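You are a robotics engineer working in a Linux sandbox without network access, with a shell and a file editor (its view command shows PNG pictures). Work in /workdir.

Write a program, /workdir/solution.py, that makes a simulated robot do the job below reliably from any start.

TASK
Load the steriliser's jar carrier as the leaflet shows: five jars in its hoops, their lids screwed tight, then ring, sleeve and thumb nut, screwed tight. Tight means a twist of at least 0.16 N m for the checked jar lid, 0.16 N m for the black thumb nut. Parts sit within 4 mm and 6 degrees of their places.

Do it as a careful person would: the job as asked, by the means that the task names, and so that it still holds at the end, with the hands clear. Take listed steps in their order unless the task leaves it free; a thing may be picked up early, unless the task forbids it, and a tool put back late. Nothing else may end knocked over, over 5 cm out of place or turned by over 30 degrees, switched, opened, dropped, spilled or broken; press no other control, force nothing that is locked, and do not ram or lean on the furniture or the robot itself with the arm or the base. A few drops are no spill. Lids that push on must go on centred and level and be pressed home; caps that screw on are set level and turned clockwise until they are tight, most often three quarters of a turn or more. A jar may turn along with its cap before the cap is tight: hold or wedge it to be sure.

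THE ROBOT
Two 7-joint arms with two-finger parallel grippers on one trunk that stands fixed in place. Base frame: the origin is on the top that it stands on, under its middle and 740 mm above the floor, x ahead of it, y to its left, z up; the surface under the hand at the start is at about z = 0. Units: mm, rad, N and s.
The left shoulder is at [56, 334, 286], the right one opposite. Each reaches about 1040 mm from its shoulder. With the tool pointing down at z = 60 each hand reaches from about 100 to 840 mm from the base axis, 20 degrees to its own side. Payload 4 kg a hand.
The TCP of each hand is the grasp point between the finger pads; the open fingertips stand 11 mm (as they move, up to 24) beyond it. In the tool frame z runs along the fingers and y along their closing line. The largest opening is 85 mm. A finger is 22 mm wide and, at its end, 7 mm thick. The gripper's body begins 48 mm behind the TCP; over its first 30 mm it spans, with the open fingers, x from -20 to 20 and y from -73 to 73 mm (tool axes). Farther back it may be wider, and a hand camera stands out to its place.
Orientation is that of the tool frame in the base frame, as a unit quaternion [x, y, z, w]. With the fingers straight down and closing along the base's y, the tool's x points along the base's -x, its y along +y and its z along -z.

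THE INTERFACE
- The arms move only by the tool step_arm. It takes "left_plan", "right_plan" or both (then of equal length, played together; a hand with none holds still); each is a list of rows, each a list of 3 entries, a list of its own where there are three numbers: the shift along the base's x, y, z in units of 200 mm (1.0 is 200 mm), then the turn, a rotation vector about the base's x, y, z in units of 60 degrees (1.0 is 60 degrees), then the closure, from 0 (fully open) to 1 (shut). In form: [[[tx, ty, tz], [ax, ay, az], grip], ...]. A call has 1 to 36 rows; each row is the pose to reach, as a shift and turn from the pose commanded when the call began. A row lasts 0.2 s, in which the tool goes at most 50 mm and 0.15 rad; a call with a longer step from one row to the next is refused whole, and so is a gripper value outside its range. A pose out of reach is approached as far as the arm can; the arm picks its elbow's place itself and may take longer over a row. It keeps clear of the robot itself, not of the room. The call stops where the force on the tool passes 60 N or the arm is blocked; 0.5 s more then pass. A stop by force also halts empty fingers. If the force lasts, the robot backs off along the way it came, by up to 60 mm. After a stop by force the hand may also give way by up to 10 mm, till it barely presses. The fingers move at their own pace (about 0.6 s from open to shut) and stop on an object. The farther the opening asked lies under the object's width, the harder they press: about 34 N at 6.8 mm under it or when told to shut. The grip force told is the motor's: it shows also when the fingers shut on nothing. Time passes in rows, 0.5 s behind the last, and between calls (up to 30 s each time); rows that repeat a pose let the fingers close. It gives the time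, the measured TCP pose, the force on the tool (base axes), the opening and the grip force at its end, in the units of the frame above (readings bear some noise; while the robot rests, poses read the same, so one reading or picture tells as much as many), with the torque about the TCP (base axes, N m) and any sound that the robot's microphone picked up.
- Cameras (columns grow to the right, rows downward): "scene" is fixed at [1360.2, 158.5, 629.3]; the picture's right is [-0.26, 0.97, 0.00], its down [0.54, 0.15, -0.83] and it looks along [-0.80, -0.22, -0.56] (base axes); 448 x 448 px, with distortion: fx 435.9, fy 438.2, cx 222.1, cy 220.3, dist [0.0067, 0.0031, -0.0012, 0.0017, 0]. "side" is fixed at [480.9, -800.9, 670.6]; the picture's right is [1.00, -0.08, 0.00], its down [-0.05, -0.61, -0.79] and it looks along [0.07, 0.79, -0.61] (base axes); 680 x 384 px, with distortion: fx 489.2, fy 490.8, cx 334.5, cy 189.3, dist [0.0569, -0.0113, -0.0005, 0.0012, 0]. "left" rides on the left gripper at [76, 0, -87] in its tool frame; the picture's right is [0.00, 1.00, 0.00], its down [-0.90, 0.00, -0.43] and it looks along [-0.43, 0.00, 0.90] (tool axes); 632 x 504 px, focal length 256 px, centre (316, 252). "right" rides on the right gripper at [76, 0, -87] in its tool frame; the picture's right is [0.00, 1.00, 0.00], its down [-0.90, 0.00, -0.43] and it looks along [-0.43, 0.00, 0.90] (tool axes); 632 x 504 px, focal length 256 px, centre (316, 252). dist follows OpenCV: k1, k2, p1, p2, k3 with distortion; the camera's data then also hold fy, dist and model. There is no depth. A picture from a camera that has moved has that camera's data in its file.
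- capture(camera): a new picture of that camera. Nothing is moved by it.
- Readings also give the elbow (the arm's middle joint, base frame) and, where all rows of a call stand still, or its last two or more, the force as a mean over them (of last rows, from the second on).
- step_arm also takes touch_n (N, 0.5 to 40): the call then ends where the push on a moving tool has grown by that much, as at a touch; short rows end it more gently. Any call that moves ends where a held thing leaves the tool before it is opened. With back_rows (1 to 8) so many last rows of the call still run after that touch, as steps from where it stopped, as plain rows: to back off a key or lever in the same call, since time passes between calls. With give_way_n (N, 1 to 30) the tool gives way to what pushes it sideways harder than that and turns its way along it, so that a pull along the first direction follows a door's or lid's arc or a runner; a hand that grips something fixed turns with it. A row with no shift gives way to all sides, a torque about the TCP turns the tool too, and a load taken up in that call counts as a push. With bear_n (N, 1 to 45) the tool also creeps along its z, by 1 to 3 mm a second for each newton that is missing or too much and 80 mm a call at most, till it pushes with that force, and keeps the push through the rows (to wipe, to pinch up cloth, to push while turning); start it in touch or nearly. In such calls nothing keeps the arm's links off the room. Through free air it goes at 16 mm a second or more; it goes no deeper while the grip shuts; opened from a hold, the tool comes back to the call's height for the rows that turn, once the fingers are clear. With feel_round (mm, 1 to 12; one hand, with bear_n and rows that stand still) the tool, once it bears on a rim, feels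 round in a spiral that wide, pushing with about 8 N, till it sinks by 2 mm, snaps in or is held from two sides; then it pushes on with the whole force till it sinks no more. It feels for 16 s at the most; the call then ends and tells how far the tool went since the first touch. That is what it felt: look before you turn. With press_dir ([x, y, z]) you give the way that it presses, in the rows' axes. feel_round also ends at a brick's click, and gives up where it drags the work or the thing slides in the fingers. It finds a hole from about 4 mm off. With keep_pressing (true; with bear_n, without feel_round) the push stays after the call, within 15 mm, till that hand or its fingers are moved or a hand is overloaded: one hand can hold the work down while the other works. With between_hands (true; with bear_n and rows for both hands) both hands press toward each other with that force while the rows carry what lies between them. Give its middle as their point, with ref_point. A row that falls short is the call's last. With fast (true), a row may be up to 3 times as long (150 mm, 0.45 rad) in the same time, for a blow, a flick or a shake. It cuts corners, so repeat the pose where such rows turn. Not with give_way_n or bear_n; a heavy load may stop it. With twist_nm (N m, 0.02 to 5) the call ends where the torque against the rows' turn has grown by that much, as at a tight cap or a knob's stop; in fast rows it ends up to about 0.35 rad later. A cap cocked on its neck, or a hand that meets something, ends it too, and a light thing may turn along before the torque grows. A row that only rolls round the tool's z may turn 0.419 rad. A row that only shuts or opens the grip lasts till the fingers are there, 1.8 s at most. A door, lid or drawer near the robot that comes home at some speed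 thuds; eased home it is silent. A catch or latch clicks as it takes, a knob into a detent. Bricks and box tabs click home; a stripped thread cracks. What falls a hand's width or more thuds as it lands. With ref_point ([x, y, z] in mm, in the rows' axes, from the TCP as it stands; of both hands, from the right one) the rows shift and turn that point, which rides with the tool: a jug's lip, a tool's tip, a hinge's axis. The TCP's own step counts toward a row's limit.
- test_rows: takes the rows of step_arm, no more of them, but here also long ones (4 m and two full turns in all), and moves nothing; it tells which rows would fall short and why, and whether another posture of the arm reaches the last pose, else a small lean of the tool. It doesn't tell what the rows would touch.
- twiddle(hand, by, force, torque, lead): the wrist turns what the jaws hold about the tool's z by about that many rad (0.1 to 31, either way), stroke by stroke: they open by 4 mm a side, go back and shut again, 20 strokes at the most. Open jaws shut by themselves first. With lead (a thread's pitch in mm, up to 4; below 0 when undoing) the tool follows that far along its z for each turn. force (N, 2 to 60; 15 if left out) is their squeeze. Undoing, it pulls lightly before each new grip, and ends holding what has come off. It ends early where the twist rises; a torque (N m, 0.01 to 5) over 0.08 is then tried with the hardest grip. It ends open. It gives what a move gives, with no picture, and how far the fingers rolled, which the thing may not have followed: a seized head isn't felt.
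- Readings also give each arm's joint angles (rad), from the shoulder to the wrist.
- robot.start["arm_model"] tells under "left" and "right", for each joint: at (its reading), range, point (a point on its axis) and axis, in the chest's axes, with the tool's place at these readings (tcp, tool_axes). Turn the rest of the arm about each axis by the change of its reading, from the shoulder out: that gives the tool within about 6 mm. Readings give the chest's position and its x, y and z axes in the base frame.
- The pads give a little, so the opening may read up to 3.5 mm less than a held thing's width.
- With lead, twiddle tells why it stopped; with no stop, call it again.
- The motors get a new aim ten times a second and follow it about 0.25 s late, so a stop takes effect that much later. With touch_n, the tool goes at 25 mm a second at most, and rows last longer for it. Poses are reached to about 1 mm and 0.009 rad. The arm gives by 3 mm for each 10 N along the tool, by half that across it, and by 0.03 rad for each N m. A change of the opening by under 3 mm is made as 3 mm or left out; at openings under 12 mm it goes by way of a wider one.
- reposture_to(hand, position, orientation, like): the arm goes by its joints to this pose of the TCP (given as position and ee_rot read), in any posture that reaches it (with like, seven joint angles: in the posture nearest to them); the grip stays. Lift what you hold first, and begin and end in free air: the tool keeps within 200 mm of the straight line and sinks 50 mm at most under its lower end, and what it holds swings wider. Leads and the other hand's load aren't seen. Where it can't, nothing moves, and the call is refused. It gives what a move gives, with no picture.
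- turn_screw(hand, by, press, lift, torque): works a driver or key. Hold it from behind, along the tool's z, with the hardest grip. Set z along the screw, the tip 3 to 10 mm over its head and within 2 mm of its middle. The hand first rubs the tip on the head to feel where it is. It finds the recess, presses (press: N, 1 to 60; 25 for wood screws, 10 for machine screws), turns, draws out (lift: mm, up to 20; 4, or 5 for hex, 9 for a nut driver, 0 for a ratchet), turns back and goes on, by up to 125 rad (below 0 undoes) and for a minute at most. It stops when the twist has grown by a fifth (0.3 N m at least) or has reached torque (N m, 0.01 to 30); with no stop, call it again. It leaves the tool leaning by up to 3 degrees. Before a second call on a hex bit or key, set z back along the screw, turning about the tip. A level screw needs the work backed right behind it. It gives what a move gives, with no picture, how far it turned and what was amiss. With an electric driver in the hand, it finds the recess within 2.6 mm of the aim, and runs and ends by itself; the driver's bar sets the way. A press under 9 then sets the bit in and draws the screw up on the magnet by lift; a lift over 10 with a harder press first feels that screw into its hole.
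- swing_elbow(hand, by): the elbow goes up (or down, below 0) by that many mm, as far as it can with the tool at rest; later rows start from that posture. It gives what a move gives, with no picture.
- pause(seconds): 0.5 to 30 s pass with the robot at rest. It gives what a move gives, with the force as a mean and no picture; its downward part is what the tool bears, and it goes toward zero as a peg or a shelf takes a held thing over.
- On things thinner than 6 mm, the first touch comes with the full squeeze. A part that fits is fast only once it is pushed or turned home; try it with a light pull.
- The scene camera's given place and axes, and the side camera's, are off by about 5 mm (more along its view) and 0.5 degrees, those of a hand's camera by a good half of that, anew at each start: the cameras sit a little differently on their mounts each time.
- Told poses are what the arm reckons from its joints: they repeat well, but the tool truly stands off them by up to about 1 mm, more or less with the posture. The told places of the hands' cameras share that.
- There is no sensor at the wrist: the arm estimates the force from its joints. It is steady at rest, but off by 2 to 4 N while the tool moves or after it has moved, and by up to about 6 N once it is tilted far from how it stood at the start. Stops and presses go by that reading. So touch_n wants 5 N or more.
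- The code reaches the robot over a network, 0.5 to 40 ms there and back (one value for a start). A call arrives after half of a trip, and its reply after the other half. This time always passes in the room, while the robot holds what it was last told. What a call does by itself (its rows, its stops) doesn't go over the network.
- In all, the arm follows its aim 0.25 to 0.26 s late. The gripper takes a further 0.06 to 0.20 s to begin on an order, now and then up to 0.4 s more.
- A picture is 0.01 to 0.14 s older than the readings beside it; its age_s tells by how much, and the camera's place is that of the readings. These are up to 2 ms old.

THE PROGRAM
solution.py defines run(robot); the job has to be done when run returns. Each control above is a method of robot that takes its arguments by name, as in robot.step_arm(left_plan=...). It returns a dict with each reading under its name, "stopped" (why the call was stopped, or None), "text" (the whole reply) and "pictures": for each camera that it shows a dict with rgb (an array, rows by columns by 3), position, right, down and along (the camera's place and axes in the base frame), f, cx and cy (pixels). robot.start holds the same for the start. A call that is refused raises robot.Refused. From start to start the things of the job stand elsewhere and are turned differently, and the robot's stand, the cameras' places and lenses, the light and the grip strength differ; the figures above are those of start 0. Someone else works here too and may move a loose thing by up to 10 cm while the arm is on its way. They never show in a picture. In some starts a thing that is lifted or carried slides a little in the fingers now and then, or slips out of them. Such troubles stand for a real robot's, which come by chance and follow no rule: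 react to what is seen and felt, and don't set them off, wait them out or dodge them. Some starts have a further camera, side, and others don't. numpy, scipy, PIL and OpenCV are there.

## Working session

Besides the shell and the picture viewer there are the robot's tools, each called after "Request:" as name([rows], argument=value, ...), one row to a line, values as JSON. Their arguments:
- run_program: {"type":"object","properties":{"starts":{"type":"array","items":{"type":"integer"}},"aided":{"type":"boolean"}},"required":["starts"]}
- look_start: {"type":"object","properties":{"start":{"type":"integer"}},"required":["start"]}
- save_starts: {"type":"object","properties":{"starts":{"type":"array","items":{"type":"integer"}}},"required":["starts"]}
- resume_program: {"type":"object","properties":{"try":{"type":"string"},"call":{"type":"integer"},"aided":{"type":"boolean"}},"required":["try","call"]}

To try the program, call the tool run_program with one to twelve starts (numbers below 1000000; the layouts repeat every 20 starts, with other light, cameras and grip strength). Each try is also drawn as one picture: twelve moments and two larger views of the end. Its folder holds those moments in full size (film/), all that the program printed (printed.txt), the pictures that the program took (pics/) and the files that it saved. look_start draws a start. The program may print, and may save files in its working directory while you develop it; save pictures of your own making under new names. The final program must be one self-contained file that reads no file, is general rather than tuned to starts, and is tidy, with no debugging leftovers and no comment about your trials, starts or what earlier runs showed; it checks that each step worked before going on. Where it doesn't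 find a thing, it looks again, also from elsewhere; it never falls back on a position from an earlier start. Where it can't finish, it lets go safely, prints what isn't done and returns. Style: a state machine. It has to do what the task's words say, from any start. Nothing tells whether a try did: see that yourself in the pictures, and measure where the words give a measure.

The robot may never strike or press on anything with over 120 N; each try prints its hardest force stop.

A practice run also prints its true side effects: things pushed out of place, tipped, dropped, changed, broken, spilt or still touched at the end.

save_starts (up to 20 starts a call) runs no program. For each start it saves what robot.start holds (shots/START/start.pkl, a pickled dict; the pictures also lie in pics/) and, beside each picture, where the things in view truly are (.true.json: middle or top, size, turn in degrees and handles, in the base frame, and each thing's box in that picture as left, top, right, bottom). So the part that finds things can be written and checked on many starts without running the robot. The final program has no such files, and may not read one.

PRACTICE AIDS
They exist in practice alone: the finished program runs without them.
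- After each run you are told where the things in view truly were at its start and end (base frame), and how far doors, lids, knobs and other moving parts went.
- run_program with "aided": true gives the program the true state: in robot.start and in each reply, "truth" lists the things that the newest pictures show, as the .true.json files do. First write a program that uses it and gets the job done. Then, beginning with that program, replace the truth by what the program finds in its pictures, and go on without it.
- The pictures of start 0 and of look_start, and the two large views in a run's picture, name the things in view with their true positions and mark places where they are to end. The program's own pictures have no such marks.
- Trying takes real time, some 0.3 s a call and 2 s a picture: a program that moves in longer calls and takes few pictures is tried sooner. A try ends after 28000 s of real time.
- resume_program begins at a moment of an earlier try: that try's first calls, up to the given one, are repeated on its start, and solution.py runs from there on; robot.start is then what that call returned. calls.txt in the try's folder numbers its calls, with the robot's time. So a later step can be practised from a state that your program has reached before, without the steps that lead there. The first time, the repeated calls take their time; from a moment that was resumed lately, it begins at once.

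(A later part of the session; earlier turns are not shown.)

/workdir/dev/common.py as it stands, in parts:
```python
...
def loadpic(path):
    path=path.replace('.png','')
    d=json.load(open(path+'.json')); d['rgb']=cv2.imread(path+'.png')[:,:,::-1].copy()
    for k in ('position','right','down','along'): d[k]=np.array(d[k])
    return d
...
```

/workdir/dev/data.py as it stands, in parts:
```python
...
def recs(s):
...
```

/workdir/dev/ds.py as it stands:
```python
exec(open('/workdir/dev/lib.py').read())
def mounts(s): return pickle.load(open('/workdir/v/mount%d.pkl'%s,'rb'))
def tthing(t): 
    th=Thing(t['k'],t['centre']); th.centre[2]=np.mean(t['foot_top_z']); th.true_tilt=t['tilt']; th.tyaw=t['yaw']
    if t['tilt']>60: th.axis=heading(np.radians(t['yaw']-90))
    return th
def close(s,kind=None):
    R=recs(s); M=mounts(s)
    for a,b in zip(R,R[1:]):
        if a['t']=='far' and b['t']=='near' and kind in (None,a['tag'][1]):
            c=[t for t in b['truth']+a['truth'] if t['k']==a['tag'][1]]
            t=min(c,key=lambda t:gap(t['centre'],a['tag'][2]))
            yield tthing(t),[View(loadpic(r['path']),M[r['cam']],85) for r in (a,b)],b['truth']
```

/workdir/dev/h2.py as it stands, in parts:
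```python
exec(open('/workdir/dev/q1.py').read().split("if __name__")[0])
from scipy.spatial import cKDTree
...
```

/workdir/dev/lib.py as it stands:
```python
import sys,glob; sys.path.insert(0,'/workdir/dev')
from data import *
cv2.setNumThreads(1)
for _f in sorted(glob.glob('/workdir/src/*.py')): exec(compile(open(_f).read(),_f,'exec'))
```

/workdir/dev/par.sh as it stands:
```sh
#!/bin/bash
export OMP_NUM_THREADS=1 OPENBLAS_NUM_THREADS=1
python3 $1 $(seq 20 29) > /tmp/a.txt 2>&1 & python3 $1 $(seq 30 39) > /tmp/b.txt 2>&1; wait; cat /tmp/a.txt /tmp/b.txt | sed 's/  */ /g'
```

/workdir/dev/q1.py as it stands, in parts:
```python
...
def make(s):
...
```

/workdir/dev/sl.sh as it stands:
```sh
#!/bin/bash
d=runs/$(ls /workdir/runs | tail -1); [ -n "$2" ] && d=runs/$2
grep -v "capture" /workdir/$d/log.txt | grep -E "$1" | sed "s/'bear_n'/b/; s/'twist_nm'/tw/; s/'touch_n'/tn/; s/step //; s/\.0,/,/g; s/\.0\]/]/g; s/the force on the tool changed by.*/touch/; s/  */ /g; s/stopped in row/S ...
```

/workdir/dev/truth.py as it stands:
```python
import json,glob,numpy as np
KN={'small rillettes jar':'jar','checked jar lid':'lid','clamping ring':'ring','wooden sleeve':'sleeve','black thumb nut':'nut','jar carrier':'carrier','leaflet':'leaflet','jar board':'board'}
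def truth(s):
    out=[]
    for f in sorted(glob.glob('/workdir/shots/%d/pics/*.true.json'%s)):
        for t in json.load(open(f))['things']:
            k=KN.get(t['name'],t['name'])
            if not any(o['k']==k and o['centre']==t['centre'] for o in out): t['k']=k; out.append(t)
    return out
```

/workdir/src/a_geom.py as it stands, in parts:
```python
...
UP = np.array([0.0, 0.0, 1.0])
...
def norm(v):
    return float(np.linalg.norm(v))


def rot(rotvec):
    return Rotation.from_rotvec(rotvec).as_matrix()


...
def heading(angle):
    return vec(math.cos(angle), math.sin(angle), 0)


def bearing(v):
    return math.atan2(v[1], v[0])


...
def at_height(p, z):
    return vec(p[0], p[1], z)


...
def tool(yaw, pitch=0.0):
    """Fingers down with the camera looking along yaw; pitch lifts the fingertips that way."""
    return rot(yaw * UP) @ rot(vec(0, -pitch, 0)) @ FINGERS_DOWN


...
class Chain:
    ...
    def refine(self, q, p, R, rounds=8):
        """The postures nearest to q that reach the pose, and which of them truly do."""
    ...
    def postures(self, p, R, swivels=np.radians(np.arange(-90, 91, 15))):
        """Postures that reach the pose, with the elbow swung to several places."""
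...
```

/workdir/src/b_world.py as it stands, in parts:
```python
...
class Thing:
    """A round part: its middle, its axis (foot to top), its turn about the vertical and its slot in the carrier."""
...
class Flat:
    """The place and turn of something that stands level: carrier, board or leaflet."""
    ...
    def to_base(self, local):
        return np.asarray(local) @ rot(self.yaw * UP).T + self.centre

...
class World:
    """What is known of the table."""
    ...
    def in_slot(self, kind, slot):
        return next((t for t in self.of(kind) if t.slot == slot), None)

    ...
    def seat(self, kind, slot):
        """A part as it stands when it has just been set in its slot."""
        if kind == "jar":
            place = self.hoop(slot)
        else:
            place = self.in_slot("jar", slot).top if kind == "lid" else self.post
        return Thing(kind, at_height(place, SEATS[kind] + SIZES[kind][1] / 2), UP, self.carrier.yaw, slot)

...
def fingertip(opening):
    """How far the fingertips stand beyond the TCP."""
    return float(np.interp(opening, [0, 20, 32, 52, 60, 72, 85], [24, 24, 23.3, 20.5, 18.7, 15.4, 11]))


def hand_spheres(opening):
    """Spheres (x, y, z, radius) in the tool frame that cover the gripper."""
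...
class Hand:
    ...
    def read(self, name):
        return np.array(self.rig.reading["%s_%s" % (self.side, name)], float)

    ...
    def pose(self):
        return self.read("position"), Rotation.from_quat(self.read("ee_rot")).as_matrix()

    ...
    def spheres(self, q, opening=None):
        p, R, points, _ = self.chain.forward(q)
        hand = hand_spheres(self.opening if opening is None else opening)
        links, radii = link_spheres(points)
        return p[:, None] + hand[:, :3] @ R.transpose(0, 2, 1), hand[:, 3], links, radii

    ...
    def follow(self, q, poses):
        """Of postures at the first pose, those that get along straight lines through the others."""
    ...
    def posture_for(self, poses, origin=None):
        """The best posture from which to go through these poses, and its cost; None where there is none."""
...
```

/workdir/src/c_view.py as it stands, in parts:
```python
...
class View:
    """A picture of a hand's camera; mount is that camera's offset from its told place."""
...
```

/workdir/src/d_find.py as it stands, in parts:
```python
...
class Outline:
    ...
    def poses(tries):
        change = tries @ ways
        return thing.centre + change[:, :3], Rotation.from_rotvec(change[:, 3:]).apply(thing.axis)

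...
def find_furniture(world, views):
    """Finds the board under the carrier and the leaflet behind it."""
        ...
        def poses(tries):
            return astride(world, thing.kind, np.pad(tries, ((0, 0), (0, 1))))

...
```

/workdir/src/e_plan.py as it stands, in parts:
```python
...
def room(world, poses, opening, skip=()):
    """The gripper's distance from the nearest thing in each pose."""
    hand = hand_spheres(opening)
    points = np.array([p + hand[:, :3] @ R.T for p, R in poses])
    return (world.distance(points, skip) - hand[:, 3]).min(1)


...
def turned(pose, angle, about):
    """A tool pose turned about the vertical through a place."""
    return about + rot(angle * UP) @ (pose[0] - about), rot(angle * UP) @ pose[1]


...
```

```bash
cd /workdir; cat > dev/h5.py <<'EOF'
exec(open("/workdir/dev/q1.py").read().split("\nif __na"+"me")[0])
def edge_pose(point,R,way,bite,width):
    x=R[:,0]*np.sign(R[:,0]@way)
    return point+(11-bite)*x-R[:,2]*fingertip(width),R
def holder(P,az,e,roll,bite=5):
    R=tool(az+np.pi,np.pi/2-e)@rot(roll*UP); x=R[:,0]*np.sign(R[2,0])
    return at_height(P,50.5)+(22*math.sin(e)-bite)*heading(az)+11*x-R[:,2]*fingertip(54),R
def twister(P,az,lam,roll,off=5.5):
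    R=tool(az,lam)@rot(roll*UP); x=R[:,0]*np.sign(R[:,0]@heading(az))
    return at_height(P,81)-off*x-R[:,2]*fingertip(52),R
def body(pose,op):
    S=hand_spheres(op); S=S[S[:,3]>0]; return pose[0]+S[:,:3]@pose[1].T,S[:,3]
def apart(a,b): return (np.linalg.norm(a[0][:,None]-b[0],axis=-1)-a[1][:,None]-b[1]).min()
def arms_apart(H,q,T,r):
    a,ar,al,lr=H.spheres(q,60); b,br,bl,_=T.spheres(r,60); big=ar>=15
    return min(apart((al[0],lr),(bl[0],lr)),apart((a[0,big],ar[big]),(bl[0],lr)),apart((al[0],lr),(b[0,big],br[big])))
def all_postures(H,poses):
    q,sl=H.follow(H.chain.postures(*poses[0]),poses); return q
for s in map(int,sys.argv[1:]):
    s%=20; t0=time.time()
    w,rig=make(s)
    w.things=[t for t in w.things if t.kind not in('jar','lid')]
    for k in range(5): w.things.append(w.seat('jar',k))
    for k in range(5): l=w.seat('lid',k); l.centre[2]=83; w.things.append(l)
    line='%2d:'%s
    for k in range(5):
        jar,lid=w.in_slot('jar',k),w.in_slot('lid',k); P=jar.centre; rad=bearing(P-w.carrier.centre); line+=' | %.0f'%np.degrees(rad); res=None
        combos=sorted(((e,l) for e in (14,20,25,30,35,40,45,50) for l in (0,10,20,30)),key=lambda c:-min(17,(6.2-.1*c[0]+.09*c[1])/(.0088*c[0]))+.1*c[0]+.2*c[1])
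        cache={}
        for e,lam in combos:
            sw=np.radians(min(17,(6.2-.1*e+.09*lam)/(.0088*e))); opts=[]
            for d in range(-60,61,5):
              az=rad+np.radians(d)
              for roll in 0,np.pi:
                p,R=holder(P,az,np.radians(e),roll); hp=[(p-100*R[:,2]+UP*10,R),(p-50*R[:,2],R),(p,R)]
                for H in rig.hands:
                    key=(e,d,roll,H.side)
                    if key not in cache:
                        fr=room(w,hp,62,[jar,lid]).min()
                        cache[key]=(fr,)+(H.posture_for(hp) if fr>1.5 else (None,0))
                    fr,q,c=cache[key]
                    if q is None: continue
                    T=H.other
                    for troll in 0,np.pi:
                        tp=twister(P,az,np.radians(lam),troll); tps=[turned(tp,a,P) for a in(0,sw,-sw)]; tps=[(tp[0]-80*tp[1][:,2],tp[1])]+tps
                        if min(apart(body(x,56),body((p,R),54)) for x in tps)<6: continue
                        tf=room(w,tps,62,[jar,lid]).min()
                        if tf<1.5: continue
                        r,c2=T.posture_for(tps)
                        if r is None: continue
                        a=arms_apart(H,H.chain.refine(q,p,R,20)[0],T,T.chain.refine(r,*tp,20)[0])
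                        opts.append((a>15,min(fr,tf,6),a,H.side[0],d,roll>0,troll>0,fr,tf))
            if opts and max(opts)[0]: o=max(opts); res=1; line+=' e%d l%d %s d%d%s%s a%.0f r%.0f/%.0f'%(e,lam,o[3],o[4],'^v'[o[5]],'TA'[o[6]],o[2],o[7],o[8]); break
        if not res: line+=' NONE'
    print(line,'%.0fs'%(time.time()-t0),flush=True)
EOF
time dev/par.sh dev/h5.py
```

```text
 0: | 135 e35 l0 r d45^T a99 r4/10 | -153 e14 l0 r d45vT a181 r3/4 | -81 e14 l0 r d-35vT a181 r3/8 | -9 e14 l0 r d-45vT a181 r3/4 | 63 e14 l0 l d20vT a181 r3/8 1s
 1: | 135 e35 l0 l d-45^T a163 r4/10 | -153 e14 l0 r d40vT a181 r3/8 | -81 e14 l0 r d-35vT a181 r3/8 | -9 e50 l10 r d-45^T a148 r4/3 | 63 e14 l0 l d35vT a181 r3/8 2s
 2: | -179 e40 l10 l d20^T a74 r4/5 | -107 e14 l0 r d10vT a181 r3/8 | -35 e14 l0 r d-25vT a181 r3/8 | 37 e14 l0 l d25vT a181 r3/8 | 109 e14 l0 l d-30vT a181 r3/8 1s
 3: | 134 e35 l0 r d45^T a108 r4/10 | -154 e14 l0 r d45vT a181 r3/4 | -82 e14 l0 r d25vT a181 r3/8 | -10 e30 l0 r d-45^T a175 r3/8 | 62 e14 l0 l d20vT a181 r3/8 1s
 4: | 135 e35 l0 l d-45^T a163 r4/10 | -153 e14 l0 r d45vT a181 r3/4 | -81 e14 l0 r d-35vT a181 r3/8 | -9 e14 l0 r d-45vT a181 r3/4 | 63 e14 l0 l d20vT a181 r3/8 1s
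 5: | 136 e30 l0 l d-45^T a175 r3/8 | -152 e14 l0 l d-15vT a65 r3/8 | -80 e14 l0 r d-35vT a181 r3/8 | -8 e14 l0 r d-45vT a181 r3/4 | 64 e14 l0 l d15vT a181 r3/8 1s
 6: | 180 e35 l0 l d-40^T a151 r4/10 | -108 e14 l0 r d-10vT a181 r3/8 | -36 e14 l0 r d-40vT a181 r3/8 | 36 e14 l0 l d45vT a181 r3/4 | 108 e14 l0 l d-5vT a181 r3/8 1s
 7: | 135 e35 l0 l d-45^T a163 r4/10 | -153 e14 l0 r d45vT a181 r3/4 | -81 e14 l0 r d-35vT a181 r3/8 | -9 e14 l0 r d-45vT a181 r3/4 | 63 e14 l0 l d20vT a181 r3/8 1s
 8: | 135 e40 l0 l d-45^T a151 r4/10 | -153 e14 l0 r d45vT a181 r3/4 | -81 e14 l0 r d-35vT a181 r3/8 | -9 e14 l0 r d-45vT a181 r3/4 | 63 e14 l0 l d-5vT a181 r3/8 1s
 9: | -135 e40 l0 l d-45^T a86 r4/10 | -63 e14 l0 r d-30vT a181 r3/8 | 9 e40 l0 l d45^T a151 r4/10 | 81 e14 l0 l d-20vT a181 r3/8 | 153 e14 l0 l d-40vT a181 r3/8 1s
10: | 135 e35 l0 l d-45^T a163 r4/10 | -153 e14 l0 r d45vT a181 r3/4 | -81 e14 l0 r d-35vT a181 r3/8 | -9 e14 l0 r d-45vT a181 r3/4 | 63 e14 l0 l d-5vT a181 r3/8 1s
11: | 135 e35 l0 l d-45^T a163 r4/10 | -153 e14 l0 r d45vT a181 r3/4 | -81 e14 l0 r d-35vT a181 r3/8 | -9 e14 l0 r d-45vT a181 r3/4 | 63 e14 l0 l d20vT a181 r3/8 1s
12: | 180 e40 l10 l d-40^T a172 r4/4 | -108 e14 l0 r d-15vT a181 r3/8 | -36 e14 l0 r d-40vT a181 r3/8 | 36 e14 l0 l d45vT a181 r3/4 | 108 e14 l0 l d-5vT a181 r3/8 2s
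13: | 180 e35 l0 r d-40^T a85 r4/10 | -108 e14 l0 r d-10vT a181 r3/8 | -36 e14 l0 r d-45vT a181 r3/4 | 36 e14 l0 l d25vT a181 r3/8 | 108 e14 l0 l d-5vT a181 r3/8 1s
14: | 135 e25 l0 l d-45^T a187 r3/4 | -153 e14 l0 r d45vT a181 r3/4 | -81 e14 l0 r d-35vT a181 r3/8 | -9 e14 l0 r d-45vT a181 r3/4 | 63 e14 l0 l d20vT a181 r3/8 1s
15: | 180 e40 l10 l d-40^T a172 r2/4 | -108 e14 l0 r d-15vT a181 r3/8 | -36 e14 l0 r d-40vT a181 r3/8 | 36 e14 l0 l d45vT a181 r3/4 | 108 e14 l0 l d-5vT a181 r3/8 1s
16: | 135 e35 l0 l d-45^T a163 r4/10 | -153 e14 l0 r d45vT a181 r3/4 | -81 e14 l0 r d-35vT a181 r3/8 | -9 e14 l0 r d-45vT a181 r3/4 | 63 e14 l0 l d-5vT a181 r3/8 1s
17: | -47 e14 l0 r d-45vT a181 r3/4 | 25 e30 l0 l d40^T a175 r3/10 | 97 e14 l0 l d-15vT a181 r3/8 | 169 e14 l0 r d30vT a69 r3/8 | -119 e14 l0 r d30vT a181 r3/8 1s
18: | 135 e40 l10 r d40^A a110 r4/4 | -153 e20 l0 l d0vT a69 r3/8 | -81 e14 l0 r d25vT a181 r3/8 | -9 e14 l0 r d-40vT a181 r3/8 | 63 e14 l0 l d20vT a181 r3/8 1s
19: | 135 e35 l10 r d35^A a124 r4/6 | -153 e14 l0 r d45vT a181 r3/4 | -81 e14 l0 r d-35vT a181 r3/8 | -9 e14 l0 r d-45vT a181 r3/4 | 63 e14 l0 l d20vT a181 r3/8 1s
real	0m12.550s
user	0m24.606s
sys	0m0.103s
```

```bash
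cd /workdir; ls runs | tail -8; for d in 024_start2 024_start4 024_start5; do echo "== $d"; dev/sl.sh "." $d | grep -B7 -A3 TROUBLE | cut -c1-220; done
```

```text
023_start36
023_start37
023_start39
024_start2
024_start4
024_start5
025_start2
025_start4
== 024_start2
 961 #286 r t476 [431.8 -45.5 118.9] yaw 167 tilt 0.2 Fz -0.1 Tz 0.0 w 32.1 0.1 
 963 #287 r t477 [431.2 -45.4 111.7] yaw 167 tilt 0.2 Fz 1.7 Tz 0.06 w 32.1 0.1 touch_n=6 STOP 5 : touch
 968 #288 r t479 [431.0 -45.8 110.4] yaw 167 tilt 0.5 Fz 25.0 Tz 0.16 w 36.0 5.0 twist_nm=2 
 972 #289 r t480 [430.7 -46.1 110.5] yaw 167 tilt 0.8 Fz 37.5 Tz 0.02 w 32.1 7.8 twist_nm=2 
 976 #290 r t482 [430.4 -46.2 104.5] yaw 147 tilt 0.9 Fz 25.4 Tz 0.11 w 39.6 10.0 twist_nm=0.9 
 992 #291 r t487 [430.7 -46.0 105.1] yaw 147 tilt 0.9 Fz 27.2 Tz 0.01 w 32.8 11.6 twist_nm=2 
 994 #292 r t489 [432.4 -46.3 119] yaw 147 tilt 0.3 Fz 0.5 Tz 0.01 w 22.8 0.1 twist_nm=2 STOP 3 : the held thing left the tool
 994 TROUBLE tighten_lid a lid does not get tight
 994 STATE recover 
 995 #293 r t490 [432.3 -46.3 174.9] yaw 147 tilt 0.4 Fz 0.5 Tz 0.07 w 27.2 0.1 twist_nm=2 
 995 STATE survey 
--
 1783 #523 l t864 [473.7 18.2 119.1] yaw 97 tilt 0.1 Fz 0.7 Tz 0.07 w 32.1 0.2 
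 1787 #524 l t865 [473.5 18.4 111.5] yaw 97 tilt 0.1 Fz 0.9 Tz 0.15 w 32.1 0.6 touch_n=6 STOP 5 : touch
 1791 #525 l t866 [474.2 18.1 110.8] yaw 97 tilt 0.5 Fz 25.2 Tz 0.14 w 33.2 4.0 twist_nm=2 
 1795 #526 l t868 [474.1 17.8 110.5] yaw 97 tilt 0.6 Fz 34.7 Tz 0.14 w 31.6 6.6 twist_nm=2 
 1801 #527 l t870 [476.5 18.3 108.5] yaw 77 tilt 1.2 Fz 33.7 Tz 0.0 w 36.4 10.7 twist_nm=0.9 
 1809 #528 l t872 [475.0 18.3 104.2] yaw 77 tilt 1.0 Fz 24.0 Tz 0.02 w 34.9 10.0 twist_nm=2 
 1812 #529 l t873 [474.1 18.6 118.6] yaw 77 tilt 0.2 Fz -0.5 Tz 0.09 w 24.4 0.4 twist_nm=2 STOP 3 : the held thing left the tool
 1812 TROUBLE tighten_lid a lid does not get tight
 1812 STATE recover 
 1813 #530 l t874 [473.8 18.5 174.2] yaw 77 tilt 0.1 Fz -0.8 Tz 0.03 w 27.6 0.1 twist_nm=2 
 1813 STATE survey 
--
 2447 #694 r t1140 [475.0 18.8 116.3] yaw 97 tilt 0.3 Fz 1.8 Tz 0.08 w 32.3 0.1 
 2450 #695 r t1142 [475.2 19.6 111.7] yaw 97 tilt 0.3 Fz 1.9 Tz 0.04 w 32.3 0.3 touch_n=6 STOP 5 : touch
 2456 #696 r t1143 [475.1 19.8 110.9] yaw 97 tilt 0.6 Fz 21.1 Tz -0.03 w 34.0 3.5 twist_nm=2 
 2461 #697 r t1145 [475.9 20.1 112.3] yaw 97 tilt 1.0 Fz 3.8 Tz 0.12 w 28.0 0.0 twist_nm=2 STOP 2 : the held thing left the tool
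 2465 #698 r t1146 [475.5 20.8 111.7] yaw 77 tilt 0.2 Fz 4.8 Tz 0.16 w 32.1 0.0 twist_nm=0.9 
 2469 #699 r t1147 [475.8 20.7 112.2] yaw 77 tilt 0.1 Fz 5.2 Tz 0.11 w 25.2 0.1 twist_nm=2 
 2472 #700 r t1148 [474.7 19.2 115.1] yaw 77 tilt 0.1 Fz 0.4 Tz 0.0 w 28.4 0.0 twist_nm=2 
 2472 TROUBLE tighten_lid a lid does not get tight
 2472 STATE recover 
 2473 #701 r t1149 [475.0 19.0 170.5] yaw 77 tilt 0.1 Fz 0.5 Tz -0.02 w 28.4 0.1 twist_nm=2 
 2473 STATE survey 
--
 3498 STATE screw_lid 
 3500 #987 l t1589 [477.3 -107.7 109.9] yaw 105 tilt 1.4 Fz 1.5 Tz 0.12 w 51.9 31.9 twist_nm=2 
 3506 #988 l t1592 [477.3 -107.6 107.6] yaw 36 tilt 0.3 Fz 0.1 Tz 0.11 w 51.9 32.1 twist_nm=0.6 
 3508 #989 l t1593 [477.5 -107.7 108.4] yaw 36 tilt 0.4 Fz -0.1 Tz 0.14 w 60.8 0.0 twist_nm=2 
 3508 #990 l t1594 [477.5 -107.7 111.6] yaw 36 tilt 0.4 Fz 0.0 Tz 0.13 w 60.8 0.1 twist_nm=2 
 3510 #991 l t1595 [477.6 -108.1 112.3] yaw 105 tilt 0.3 Fz 1.7 Tz 0.06 w 60.8 0.2 
 3512 #992 l t1596 [477.4 -107.9 112.4] yaw 105 tilt 0.3 Fz 1.7 Tz 0.05 w 44.0 0.4 twist_nm=2 
 3512 TROUBLE screw_lid the fingers did not close on the lid
 3512 STATE recover 
 3514 #993 l t1597 [477.9 -107.8 166.6] yaw 105 tilt 0.3 Fz 2.4 Tz 0.04 w 44.0 0.0 twist_nm=2 
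 3514 STATE survey 
--
 4037 #1154 r t1866 [478.1 -107.2 118.6] yaw 87 tilt 0.2 Fz 1.6 Tz 0.19 w 32.3 0.1 
 4039 #1155 r t1867 [479.0 -106.7 111.8] yaw 87 tilt 0.1 Fz 2.6 Tz 0.09 w 32.3 0.1 touch_n=6 STOP 5 : touch
 4044 #1156 r t1869 [478.6 -106.7 110.5] yaw 87 tilt 0.8 Fz 24.1 Tz 0.08 w 36.4 6.0 twist_nm=2 
 4049 #1157 r t1871 [480.6 -106.7 108] yaw 87 tilt 1.4 Fz 31.1 Tz 0.2 w 36.0 8.8 twist_nm=2 
 4054 #1158 r t1873 [479.9 -107.3 103.6] yaw 67 tilt 1.0 Fz 24.0 Tz 0.04 w 36.4 10.6 twist_nm=0.9 
 4064 #1159 r t1877 [479.8 -107.4 105.2] yaw 67 tilt 1.2 Fz 26.4 Tz 0.14 w 33.2 11.4 twist_nm=2 
 4067 #1160 r t1878 [477.8 -108.7 118.1] yaw 67 tilt 0.0 Fz 0.9 Tz 0.08 w 27.6 0.4 twist_nm=2 STOP 3 : the held thing left the tool
 4067 TROUBLE tighten_lid a lid does not get tight
 4067 STATE recover 
 4068 #1161 r t1879 [478.1 -108.4 173.7] yaw 67 tilt 0.1 Fz 0.0 Tz 0.13 w 27.6 0.0 twist_nm=2 
 4068 STATE survey 
--
 4565 #1327 l t2147 [476.1 -109.6 115.6] yaw 77 tilt 0.0 Fz -0.2 Tz -0.03 w 32.3 0.2 
 4567 #1328 l t2149 [476.3 -109.8 111.6] yaw 77 tilt 0.0 Fz 1.5 Tz 0.03 w 32.3 0.5 touch_n=6 STOP 4 : touch
 4572 #1329 l t2150 [475.2 -108.8 110.1] yaw 77 tilt 0.5 Fz 19.0 Tz 0.0 w 36.8 3.5 twist_nm=2 
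 4576 #1330 l t2152 [476.1 -108.9 107.9] yaw 77 tilt 1.0 Fz 32.4 Tz 0.07 w 36.8 9.7 twist_nm=2 
 4580 #1331 l t2153 [475.6 -107.9 101.8] yaw 57 tilt 1.1 Fz 25.8 Tz 0.14 w 40.0 13.8 twist_nm=0.9 
 4594 #1332 l t2159 [475.6 -108.0 101.7] yaw 57 tilt 1.2 Fz 26.2 Tz 0.03 w 40.0 13.7 twist_nm=2 
 4596 #1333 l t2160 [475.2 -109.1 115.9] yaw 57 tilt 0.3 Fz -0.1 Tz 0.05 w 28.0 0.1 twist_nm=2 STOP 3 : the held thing left the tool
 4596 TROUBLE tighten_lid a lid does not get tight
 4596 STATE recover 
 4597 #1334 l t2161 [475.8 -108.8 170.8] yaw 57 tilt 0.3 Fz -0.4 Tz 0.1 w 27.2 0.0 twist_nm=2 
 4597 STATE survey 
== 024_start4
 1407 search_parts nut at (794.2, 97.7, 20.5), tilted 0 deg v0.64 err[-0.8 1.7 0] tilt0
 1408 #518 l t748 [781.5 100.7 94.5] yaw 165 tilt 14.8 Fz 1.3 Tz -0.05 w 49.6 0.2 
 1408 search_parts nut at (794.5, 97.4, 20.5), tilted 0 deg v0.58 err[-0.5 1.4 0] tilt0
 1409 #520 l t749 [790.5 98.3 68.9] yaw 165 tilt 15.1 Fz 2.0 Tz -0.14 w 49.6 0.2 
 1411 #521 l t750 [795.3 97.5 41.2] yaw 165 tilt 14.8 Fz 3.0 Tz -0.02 w 49.6 0.0 touch_n=10 
 1414 #522 l t752 [795.6 97.4 41.6] yaw 165 tilt 14.8 Fz 2.6 Tz 0.01 w 31.6 30.5 twist_nm=2 
 1414 STATE carry 
 1415 TROUBLE carry there is no way to carry the nut
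 1415 STATE recover 
 1415 STATE set_down 
 1419 #523 l t753 [796.0 96.9 41.5] yaw 165 tilt 14.9 Fz 1.3 Tz -0.2 w 31.6 30.8 touch_n=6 STOP 2 : touch
--
 1466 #545 l t798 [300.1 520.0 399.7] yaw -35 tilt 0.1 Fz 0.1 Tz -0.15 w 49.6 0.0 
 1470 #546 repo l t802 [601.4 409.6 314.1] yaw -125 tilt 7.9 Fz 1.3 Tz -0.09 w 49.6 0.0 
 1473 #547 repo l t806 [748.7 72.7 147.1] yaw 150 tilt 14.9 Fz 1.3 Tz -0.14 w 49.6 0.0 
 1474 search_parts nut at (794.8, 98, 20.5), tilted 0 deg v0.62 err[-1.2 1.0 0] tilt0
 1475 #549 l t807 [784.0 105.0 94.5] yaw 150 tilt 14.8 Fz 0.9 Tz -0.2 w 49.6 0.0 
 1476 search_parts nut at (795.1, 97.6, 20.5), tilted 0 deg v0.59 err[-0.9 0.6 0] tilt0
 1477 #551 l t808 [791.8 99.8 70] yaw 150 tilt 15.3 Fz 3.3 Tz -0.26 w 49.6 0.0 
 1477 TROUBLE fetch the left hand did not get where it was sent (None)
 1477 STATE recover 
 1478 #552 l t808 [777.7 107.8 119] yaw 150 tilt 14.9 Fz 1.8 Tz -0.15 w 49.6 0.0 twist_nm=2 
 1478 STATE survey 
== 024_start5
 36 #8 repo r t34 [589.7 -260.1 320] yaw 40 tilt 9.7 Fz -0.7 Tz 0.02 w 85.3 0.1 
 40 #10 repo r t37 [469.8 -89.1 319.7] yaw 100 tilt 0.2 Fz 0.0 Tz 0.0 w 85.3 0.2 
 45 #12 repo r t41 [300.0 -520.2 399.9] yaw 35 tilt 0.1 Fz -0.6 Tz -0.02 w 85.3 0.1 
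 51 #13 repo l t48 [430.4 259.8 320.4] yaw 170 tilt 8.0 Fz 0.4 Tz 0.07 w 85.3 0.1 
 60 #15 repo l t56 [583.2 261.5 489.9] yaw -44 tilt 28.2 Fz -0.1 Tz -0.23 w 85.3 0.0 
 62 #16 repo l t57 [620.0 260.0 319.6] yaw -40 tilt 11.9 Fz -0.6 Tz 0.05 w 85.3 0.1 
 67 #18 repo l t61 [559.9 89.6 319.7] yaw -90 tilt 0.0 Fz 0.4 Tz 0.0 w 85.3 0.1 
 69 TROUBLE survey the board or the leaflet could not be made out
 69 STATE recover 
 71 #20 l t63 [559.9 90.1 375.2] yaw -90 tilt 0.0 Fz -0.7 Tz -0.11 w 85.3 0.0 twist_nm=2 
 71 STATE survey 
--
 81 #22 repo l t72 [418.1 255.0 320.6] yaw 156 tilt 8.0 Fz 1.0 Tz -0.04 w 85.3 0.0 
 90 #24 repo l t81 [597.6 270.6 320.2] yaw -36 tilt 11.9 Fz -1.1 Tz 0.08 w 85.3 0.0 
 95 #26 repo l t84 [566.8 82.3 320.2] yaw -75 tilt 0.1 Fz -1.4 Tz -0.04 w 85.3 0.1 
 101 #28 repo l t88 [299.8 519.8 399.8] yaw -34 tilt 0.1 Fz 1.2 Tz -0.06 w 85.3 0.1 
 108 #29 repo r t95 [459.1 -318.9 320] yaw -176 tilt 8.0 Fz -0.2 Tz 0.02 w 85.3 0.0 
 118 #31 repo r t104 [601.4 -266.7 320.1] yaw 29 tilt 9.9 Fz 0.9 Tz -0.08 w 85.3 0.0 
 122 #33 repo r t107 [482.9 -88.1 320.1] yaw 94 tilt 0.3 Fz 0.1 Tz -0.07 w 85.3 0.1 
 124 TROUBLE survey the board or the leaflet could not be made out
 124 STATE recover 
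 126 #35 r t109 [483.0 -88.7 375.2] yaw 94 tilt 0.2 Fz -1.3 Tz -0.02 w 85.3 0.1 twist_nm=2 
 126 STATE survey 
--
 1451 #479 l t772 [299.8 519.9 400] yaw -34 tilt 0.2 Fz -0.7 Tz 0.1 w 66.2 0.1 
 1454 #480 repo l t775 [599.1 386.1 311.3] yaw -123 tilt 7.2 Fz 0.9 Tz 0.03 w 66.2 0.1 
 1457 #481 repo l t779 [717.6 21.0 142.4] yaw 150 tilt 14.8 Fz -0.1 Tz -0.18 w 66.2 0.0 
 1458 search_parts lid at (762.6, 48.3, 17.2), tilted 0 deg v0.55 err[-0.4 0.3 -0.2] tilt0
 1459 #483 l t780 [753.2 52.9 88.8] yaw 150 tilt 14.8 Fz 0.4 Tz -0.06 w 66.2 0.0 
 1461 search_parts lid at (762.6, 48.3, 17.2), tilted 0 deg v0.52 err[-0.4 0.3 -0.2] tilt0
 1462 #485 l t781 [760.0 49.9 64.7] yaw 150 tilt 15.1 Fz 1.1 Tz 0.01 w 66.2 0.5 
 1462 TROUBLE fetch the left hand did not get where it was sent (None)
 1462 STATE recover 
 1463 #486 l t782 [745.8 58.5 114] yaw 150 tilt 14.7 Fz -1.2 Tz -0.13 w 66.2 0.0 twist_nm=2 
 1463 STATE survey 
```

```bash
cd /workdir; dev/sl.sh "." 024_start2 | grep -B32 "TROUBLE screw_lid" | head -28 | cut -c1-200; ls runs/024_start4; grep -E "^ *(549|550|551|521|522)[ :.]" runs/024_start4/calls.txt | cut -c1-400; head -3 runs/024_start4/calls.txt | cut -c1-300
```

```text
 3451 #968 l t1558 [683.8 345.4 22.7] yaw 120 tilt 0.1 Fz 1.3 Tz 0.07 w 66.4 0.0 touch_n=10 
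 3454 #969 l t1560 [683.8 345.4 22.8] yaw 120 tilt 0.1 Fz 1.2 Tz 0.07 w 51.7 32.6 twist_nm=2 
 3454 STATE carry 
 3460 #970 l t1563 [638.2 62.3 41.6] yaw 120 tilt 0.1 Fz 2.3 Tz 0.1 w 51.7 33.8 
 3460 STATE set_down 
 3464 #971 l t1565 [639.1 62.4 34.6] yaw 120 tilt 0.1 Fz 2.9 Tz 0.0 w 51.7 33.0 touch_n=6 STOP 4 : touch
 3465 #972 l t1566 [639.0 62.4 34.5] yaw 120 tilt 0.1 Fz 2.3 Tz 0.0 w 64.8 0.1 twist_nm=2 
 3466 #973 l t1567 [638.4 62.5 89.9] yaw 120 tilt 0.1 Fz -1.6 Tz -0.06 w 64.8 0.0 twist_nm=2 
 3466 STATE choose 
 3469 #974 repo r t1569 [299.7 -519.3 399.6] yaw 34 tilt 0.1 Fz 1.7 Tz 0.15 w 28.4 0.0 
 3469 STATE fetch left lid at (639.1, 62.5, 17.2), tilted 0 deg -> lid at (477.6, -107.6, 85.5), tilted 0 deg slot 4 lean 0
 3470 #975 l t1570 [638.5 62.5 89.4] yaw 120 tilt 0.1 Fz -1.1 Tz -0.06 w 64.8 0.1 
 3477 #976 repo l t1576 [671.0 31.1 144.1] yaw -135 tilt 0.0 Fz 2.5 Tz 0.06 w 64.8 0.1 
 3477 search_parts lid at (638.6, 62.4, 17.2), tilted 0 deg v0.46 err[-1.4 -0.6 -0.2] tilt0
 3478 #978 l t1578 [638.7 62.6 90] yaw -135 tilt 0.1 Fz -0.2 Tz 0.09 w 64.8 0.1 
 3479 search_parts lid at (638.6, 62.5, 17.2), tilted 0 deg v0.50 err[-1.4 -0.5 -0.2] tilt0
 3480 #980 l t1578 [638.5 62.6 60.8] yaw -135 tilt 0.1 Fz 0.3 Tz -0.02 w 64.8 0.0 
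 3481 #981 l t1580 [638.3 62.8 33.9] yaw -135 tilt 0.0 Fz 2.7 Tz 0.06 w 64.8 0.0 touch_n=10 
 3484 #982 l t1582 [638.4 62.6 34.9] yaw -135 tilt 0.0 Fz 2.2 Tz 0.11 w 51.9 33.4 twist_nm=2 
 3484 STATE carry 
 3493 #983 l t1586 [477.7 -107.1 119] yaw 105 tilt 0.1 Fz -1.0 Tz 0.1 w 51.9 32.5 
 3493 STATE insert 
 3494 measure_held lid at (477.2, -104.9, 95.3), tilted 1 deg v0.69 d[-0.5 2.3 -6.1] err[-0.8 2.1 -2.2] tilt2
 3495 #985 l t1587 [478.0 -108.7 120.5] yaw 105 tilt 1.0 Fz -2.2 Tz 0.13 w 51.9 32.5 
 3498 #986 l t1588 [478.2 -108.9 112.3] yaw 105 tilt 1.0 Fz 1.3 Tz 0.05 w 51.9 31.7 touch_n=6 STOP 4 : touch
 3498 STATE screw_lid 
 3500 #987 l t1589 [477.3 -107.7 109.9] yaw 105 tilt 1.4 Fz 1.5 Tz 0.12 w 51.9 31.9 twist_nm=2 
 3506 #988 l t1592 [477.3 -107.6 107.6] yaw 36 tilt 0.3 Fz 0.1 Tz 0.11 w 51.9 32.1 twist_nm=0.6 
calls.txt
film
film.png
log.txt
pics
printed.txt
rec.json
solution.py
state_115.pkl
state_129.pkl
state_149.pkl
state_214.pkl
state_263.pkl
state_31.pkl
state_318.pkl
state_324.pkl
state_36.pkl
state_386.pkl
state_401.pkl
state_407.pkl
state_456.pkl
state_461.pkl
state_481.pkl
state_494.pkl
state_514.pkl
state_543.pkl
state_56.pkl
state_570.pkl
state_584.pkl
state_590.pkl
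state_615.pkl
state_75.pkl
state_95.pkl
521 751.6 s step_arm
522 753.4 s step_arm
549 806.7 s capture
550 807.6 s step_arm
551 808.5 s step_arm
1 0.8 s step_arm
2 1.5 s step_arm
3 15.2 s reposture_to
```

```bash
cd /workdir; cat dev/ds.py dev/data.py dev/b3.py dev/rel.py dev/e3.py; ls runs/024_start5/pics | head -6; ls runs | tr '\n' ' '
```

```text
exec(open('/workdir/dev/lib.py').read())
def mounts(s): return pickle.load(open('/workdir/v/mount%d.pkl'%s,'rb'))
def tthing(t): 
    th=Thing(t['k'],t['centre']); th.centre[2]=np.mean(t['foot_top_z']); th.true_tilt=t['tilt']; th.tyaw=t['yaw']
    if t['tilt']>60: th.axis=heading(np.radians(t['yaw']-90))
    return th
def close(s,kind=None):
    R=recs(s); M=mounts(s)
    for a,b in zip(R,R[1:]):
        if a['t']=='far' and b['t']=='near' and kind in (None,a['tag'][1]):
            c=[t for t in b['truth']+a['truth'] if t['k']==a['tag'][1]]
            t=min(c,key=lambda t:gap(t['centre'],a['tag'][2]))
            yield tthing(t),[View(loadpic(r['path']),M[r['cam']],85) for r in (a,b)],b['truth']
import sys,glob,json,pickle
sys.path.insert(0,'/workdir/dev')
from common import *
KN={'small rillettes jar':'jar','checked jar lid':'lid','clamping ring':'ring','wooden sleeve':'sleeve','black thumb nut':'nut','jar carrier':'carrier','leaflet':'leaflet','jar board':'board'}
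def rundir(s): return glob.glob('/workdir/runs/02[123]_start%d'%s)[0]
def recs(s):
    d=rundir(s); out=json.load(open(d+'/rec.json'))
    files=sorted(f[:-4] for f in glob.glob(d+'/pics/*.png') if '/000_' not in f); assert len(files)==len(out)
    for r,f in zip(out,files):
        r['path']=f; assert f.endswith(r['cam'])
        r['truth']=[dict(t,k=KN[t['name']]) for t in r['truth'] if t['name'] in KN]
        r['t']=r['tag'] if isinstance(r['tag'],str) else r['tag'][0]
    return out
exec(open('/workdir/dev/ds.py').read())
for s in map(int,sys.argv[1:]):
    t0=time.time(); M=mounts(s); R=[r for r in recs(s) if r['cam'] in M]; T={t['k']:t for r in recs(s)[:8] for t in r['truth']}
    V=[View(loadpic(r['path']),M[r['cam']],85) for r in R if r['t'] in('survey',)]
    w=World(); w.carrier=Flat(*T['carrier']['centre'][:2],0); find_furniture(w,V)
    print(s,*[(k,(f.centre-T[k]['centre'])[:2].round().tolist(),round(float(np.degrees(wrap(f.yaw-np.radians(T[k]['yaw'])))),1)) for k,f in(('board',w.board),('leaflet',w.leaflet))],np.round(find_furniture.dbg,1),w.board.to_local(w.leaflet.centre).round(),'%.1f'%(time.time()-t0))
import json,sys,math
for d in sys.argv[1:]:
    R=json.load(open('runs/%s/rec.json'%d)); print(d); first={}
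    hist={}
    for r in R:
        J=[t for t in r['truth'] if t['k']=='jar' and t['foot_top_z'][0]>17 and t['foot_top_z'][0]<23]
        for l in [t for t in r['truth'] if t['k']=='lid' and t['foot_top_z'][0]>70]:
            if not J: continue
            j=min(J,key=lambda j:math.dist(j['centre'][:2],l['centre'][:2]))
            if math.dist(j['centre'][:2],l['centre'][:2])>8: continue
            key=next((k for k in hist if math.dist(k,j['centre'][:2])<15),tuple(j['centre'][:2]))
            rel=l['yaw']-j['yaw']; first.setdefault(key,rel); v=(rel-first[key]+10)%360-370; v=0 if v<-355 else v
            h=hist.setdefault(key,[]); e='%d(z%d)'%(v,l['foot_top_z'][0])
            if not h or abs(h[-1][0]-v)>1.5: h.append((v,e))
    for k,h in hist.items(): print('  ',k,*[e for _,e in h])
exec(open('/workdir/dev/ds.py').read())
DZ=np.arange(-2,2.1,0.5); DR=np.arange(-1.5,1.6,0.25); acc={}; PP={}
for s in range(20,40):
    for k,a in pickle.load(open('/workdir/v/acc_%d.pkl'%s,'rb')).items(): acc[k]=acc.get(k,0)+a
    for k,p in pickle.load(open('/workdir/v/poses_%d.pkl'%s,'rb')).items(): PP.setdefault(p[4],[]).append((*(p[0]-k[1:]),p[2],p[3]-np.degrees(angle_between(p[1],UP))))
for kind in EDGES:
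    p=np.array(PP[kind]); print(kind,'mean',p[:,[0,1,2,4]].mean(0),'sd',p[:,[0,1,2,4]].std(0),'score',np.percentile(p[:,3],[0,5,50,95]))
    for j,e in enumerate(EDGES[kind]):
        a=acc.get((kind,j))
        m=(a[:4]/(a[4]+1e-6)).reshape(4,len(DZ),len(DR)); g=(m*np.array(e[4:])[:,None,None]).sum(0); iz,ir=np.unravel_index(g.argmax(),g.shape); ir0=g[4].argmax()
        print(' %s %s %s | %+.1f %+.2f (%+.2f)'%('NFS'[e[0]],e[1],e[2],DZ[iz],DR[ir],DR[ir0]),*m[:,4,ir0].round(1))
000_left.json
000_left.png
000_right.json
000_right.png
000_scene.json
000_scene.png
002_start0 003_start0 004_start0 005_start0 006_start0 007_start0 008_start0 009_start0 010_start2 011_start2 012_start2 013_start2 014_start2 015_start2 016_start2 017_start2 018_start2 019_start2 020_start2 021_start21 021_start38 022_start20 022_start22 022_start23 022_start24 022_start25 022_start26 022_start27 022_start28 022_start29 023_start30 023_start31 023_start32 023_start33 023_start34 023_start35 023_start36 023_start37 023_start39 024_start2 024_start4 024_start5 025_start2 025_start4 
```

```bash
cd /workdir; cat > dev/rr.py <<'EOF'
exec(open('/workdir/dev/ds.py').read())
def rrecs(d):
    d='/workdir/runs/'+d; out=json.load(open(d+'/rec.json'))
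    files=sorted((f[:-4] for f in glob.glob(d+'/pics/*.png') if '/000_' not in f),key=lambda f:int(f.split('/')[-1].split('_')[0]))
    for r,f in zip(out,files): r['path']=f; assert f.endswith(r['cam'])
    return out
def rview(r,m=None): return View(loadpic(r['path']),np.array(r['mounts'][r['cam']] if m is None else m[r['cam']]),r['opening'])
def rworld(r):
    w=World()
    for t in r['things']: th=Thing(t['kind'],t['centre'],t['axis'],t['spin'],t['slot']); th.tight=t['tight']; w.things.append(th)
    for k in 'carrier','board','leaflet': setattr(w,k,r[k] and Flat(*r[k]))
    if w.carrier: w.post=w.carrier.centre
    if w.board: w.pegs=[w.board.to_base((320,10,0))]
    return w
EOF
cat > dev/b4.py <<'EOF'
exec(open('/workdir/dev/rr.py').read())
_sf=search_flat
def search_flat(*a):
    r=_sf(*a); print(' ',r[0],'%.1f'%r[1],end=' |'); return r
def tryit(V,T):
    w=World(); w.carrier=Flat(*T['carrier']['centre'][:2],0)
    try: find_furniture(w,V)
    except Trouble: print(' FAIL',end='')
    print(' true',T['board']['centre'][:2],T['board']['yaw'],T['leaflet']['centre'][:2],T['leaflet']['yaw'])
for d in '024_start5','024_start4','024_start2':
    R=rrecs(d); T={t['k']:t for r in R[:18] for t in r['truth']}
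    for i in (0,6,12)[:3 if d[-1]=='5' else 1]: tryit([rview(r) for r in R[i:i+6]],T)
for s in range(20,40):
    R=recs(s); T={t['k']:t for r in R[:8] for t in r['truth']}; print(s,end='')
    tryit([View(loadpic(r['path']),np.zeros(6),85) for r in R if r['t']=='survey'],T)
EOF
python3 dev/b4.py; cat dev/mont.py
```

```text
  (460.1, -71.7), turned 45.5 deg 14.3 |  (250.2, 191.6), turned 52.3 deg 15.6 | FAIL true [456.0, -72.0] 46.0 [247.0, 192.0] 52.0
  (458.5, -73.8), turned 45.5 deg 13.5 |  (249.7, 190.3), turned 52.4 deg 15.7 | FAIL true [456.0, -72.0] 46.0 [247.0, 192.0] 52.0
  (455.9, -74.6), turned 45.6 deg 14.1 |  (247.6, 194.3), turned 52.9 deg 21.4 | true [456.0, -72.0] 46.0 [247.0, 192.0] 52.0
  (487.4, -34.8), turned 45.6 deg 14.9 |  (242.2, 196.1), turned 44.4 deg 26.9 | true [488.0, -35.0] 45.0 [242.0, 193.0] 44.0
  (531.4, -42.6), turned 91.4 deg 14.2 |  (211.7, 18.9), turned 81.8 deg 32.2 | true [532.0, -45.0] 91.0 [211.0, 17.0] 82.0
20  (485.1, -34.4), turned 45.1 deg 11.8 |  (277.1, 185.7), turned 41.7 deg 20.0 | true [488.0, -35.0] 45.0 [275.0, 186.0] 42.0
21  (559.0, 35.1), turned 45.3 deg 14.6 |  (308.9, 213.1), turned 50.5 deg 22.5 | true [559.0, 36.0] 45.0 [308.0, 216.0] 50.0
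22  (527.8, -45.2), turned 91.4 deg 14.9 |  (206.9, 14.3), turned 81.7 deg 25.4 | true [532.0, -45.0] 91.0 [211.0, 17.0] 82.0
23  (524.2, -1.7), turned 44.2 deg 14.3 |  (324.5, 233.7), turned 39.8 deg 27.4 | true [527.0, -2.0] 44.0 [324.0, 233.0] 40.0
24  (484.5, -34.7), turned 44.8 deg 13.6 |  (242.0, 195.1), turned 44.1 deg 20.4 | true [488.0, -35.0] 45.0 [242.0, 193.0] 44.0
25  (459.7, -71.8), turned 45.8 deg 14.7 |  (249.8, 188.7), turned 52.3 deg 23.6 | true [456.0, -72.0] 46.0 [247.0, 192.0] 52.0
26  (519.1, -123.5), turned 89.9 deg 17.0 |  (184.3, -40.8), turned 93.4 deg 27.2 | true [520.0, -130.0] 90.0 [185.0, -43.0] 94.0
27  (487.5, -37.8), turned 44.9 deg 15.8 |  (264.9, 194.5), turned 43.9 deg 23.5 | true [488.0, -35.0] 45.0 [266.0, 196.0] 44.0
28  (490.2, -35.8), turned 45.3 deg 8.5 |  (323.7, 211.2), turned 45.5 deg 17.3 | FAIL true [488.0, -35.0] 45.0 [323.0, 213.0] 45.0
29  (531.0, -78.2), turned 134.8 deg 12.9 |  (281.7, -242.4), turned 135.7 deg 21.7 | true [530.0, -78.0] 135.0 [281.0, -245.0] 135.0
30  (491.9, -35.6), turned 45.0 deg 12.9 |  (286.0, 209.0), turned 45.8 deg 17.6 | true [488.0, -35.0] 45.0 [286.0, 215.0] 46.0
31  (485.4, -34.6), turned 45.2 deg 14.3 |  (253.9, 198.4), turned 43.5 deg 19.2 | true [488.0, -35.0] 45.0 [252.0, 195.0] 43.0
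32  (519.6, -131.3), turned 90.0 deg 13.8 |  (208.9, -3.3), turned 96.2 deg 23.6 | true [520.0, -130.0] 90.0 [208.0, -2.0] 96.0
33  (518.8, -27.9), turned 89.8 deg 15.3 |  (188.9, 11.1), turned 92.6 deg 28.9 | true [520.0, -30.0] 90.0 [190.0, 10.0] 93.0
34  (489.9, -33.5), turned 45.3 deg 16.9 |  (259.7, 222.1), turned 53.8 deg 20.8 | true [488.0, -35.0] 45.0 [259.0, 225.0] 53.0
35  (522.5, -120.8), turned 90.5 deg 11.9 |  (224.2, -46.0), turned 89.1 deg 15.9 | FAIL true [522.0, -123.0] 90.0 [221.0, -43.0] 89.0
36  (489.1, -37.0), turned 45.1 deg 13.0 |  (289.2, 233.1), turned 45.7 deg 19.0 | true [488.0, -35.0] 45.0 [293.0, 232.0] 45.0
37  (521.0, -0.9), turned 45.1 deg 14.5 |  (253.0, 206.8), turned 57.9 deg 22.1 | true [523.0, 0.0] 45.0 [253.0, 207.0] 58.0
38  (454.2, -1.9), turned 45.2 deg 12.4 |  (216.0, 180.8), turned 42.2 deg 17.5 | true [453.0, 0.0] 45.0 [212.0, 181.0] 42.0
39  (484.4, -36.3), turned 45.2 deg 13.4 |  (251.8, 206.5), turned 35.2 deg 18.7 | true [488.0, -35.0] 45.0 [250.0, 206.0] 35.0
import sys, cv2, numpy as np
def mont(files, cols, scale=1.0, labels=None):
    ims=[]
    for i,f in enumerate(files):
        im=cv2.imread(f) if isinstance(f,str) else f.copy()
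        if im is None: im=np.zeros((10,10,3),np.uint8)
        if scale!=1: im=cv2.resize(im,None,fx=scale,fy=scale,interpolation=cv2.INTER_AREA if scale<1 else cv2.INTER_CUBIC)
        if labels: cv2.putText(im,str(labels[i]),(4,16),0,0.55,(0,255,255),2)
        ims.append(im)
    h=max(i.shape[0] for i in ims); w=max(i.shape[1] for i in ims)
    rows=(len(ims)+cols-1)//cols
    out=np.zeros((rows*h,cols*w,3),np.uint8)
    for k,im in enumerate(ims):
        r,c=divmod(k,cols); out[r*h:r*h+im.shape[0],c*w:c*w+im.shape[1]]=im
    return out
```

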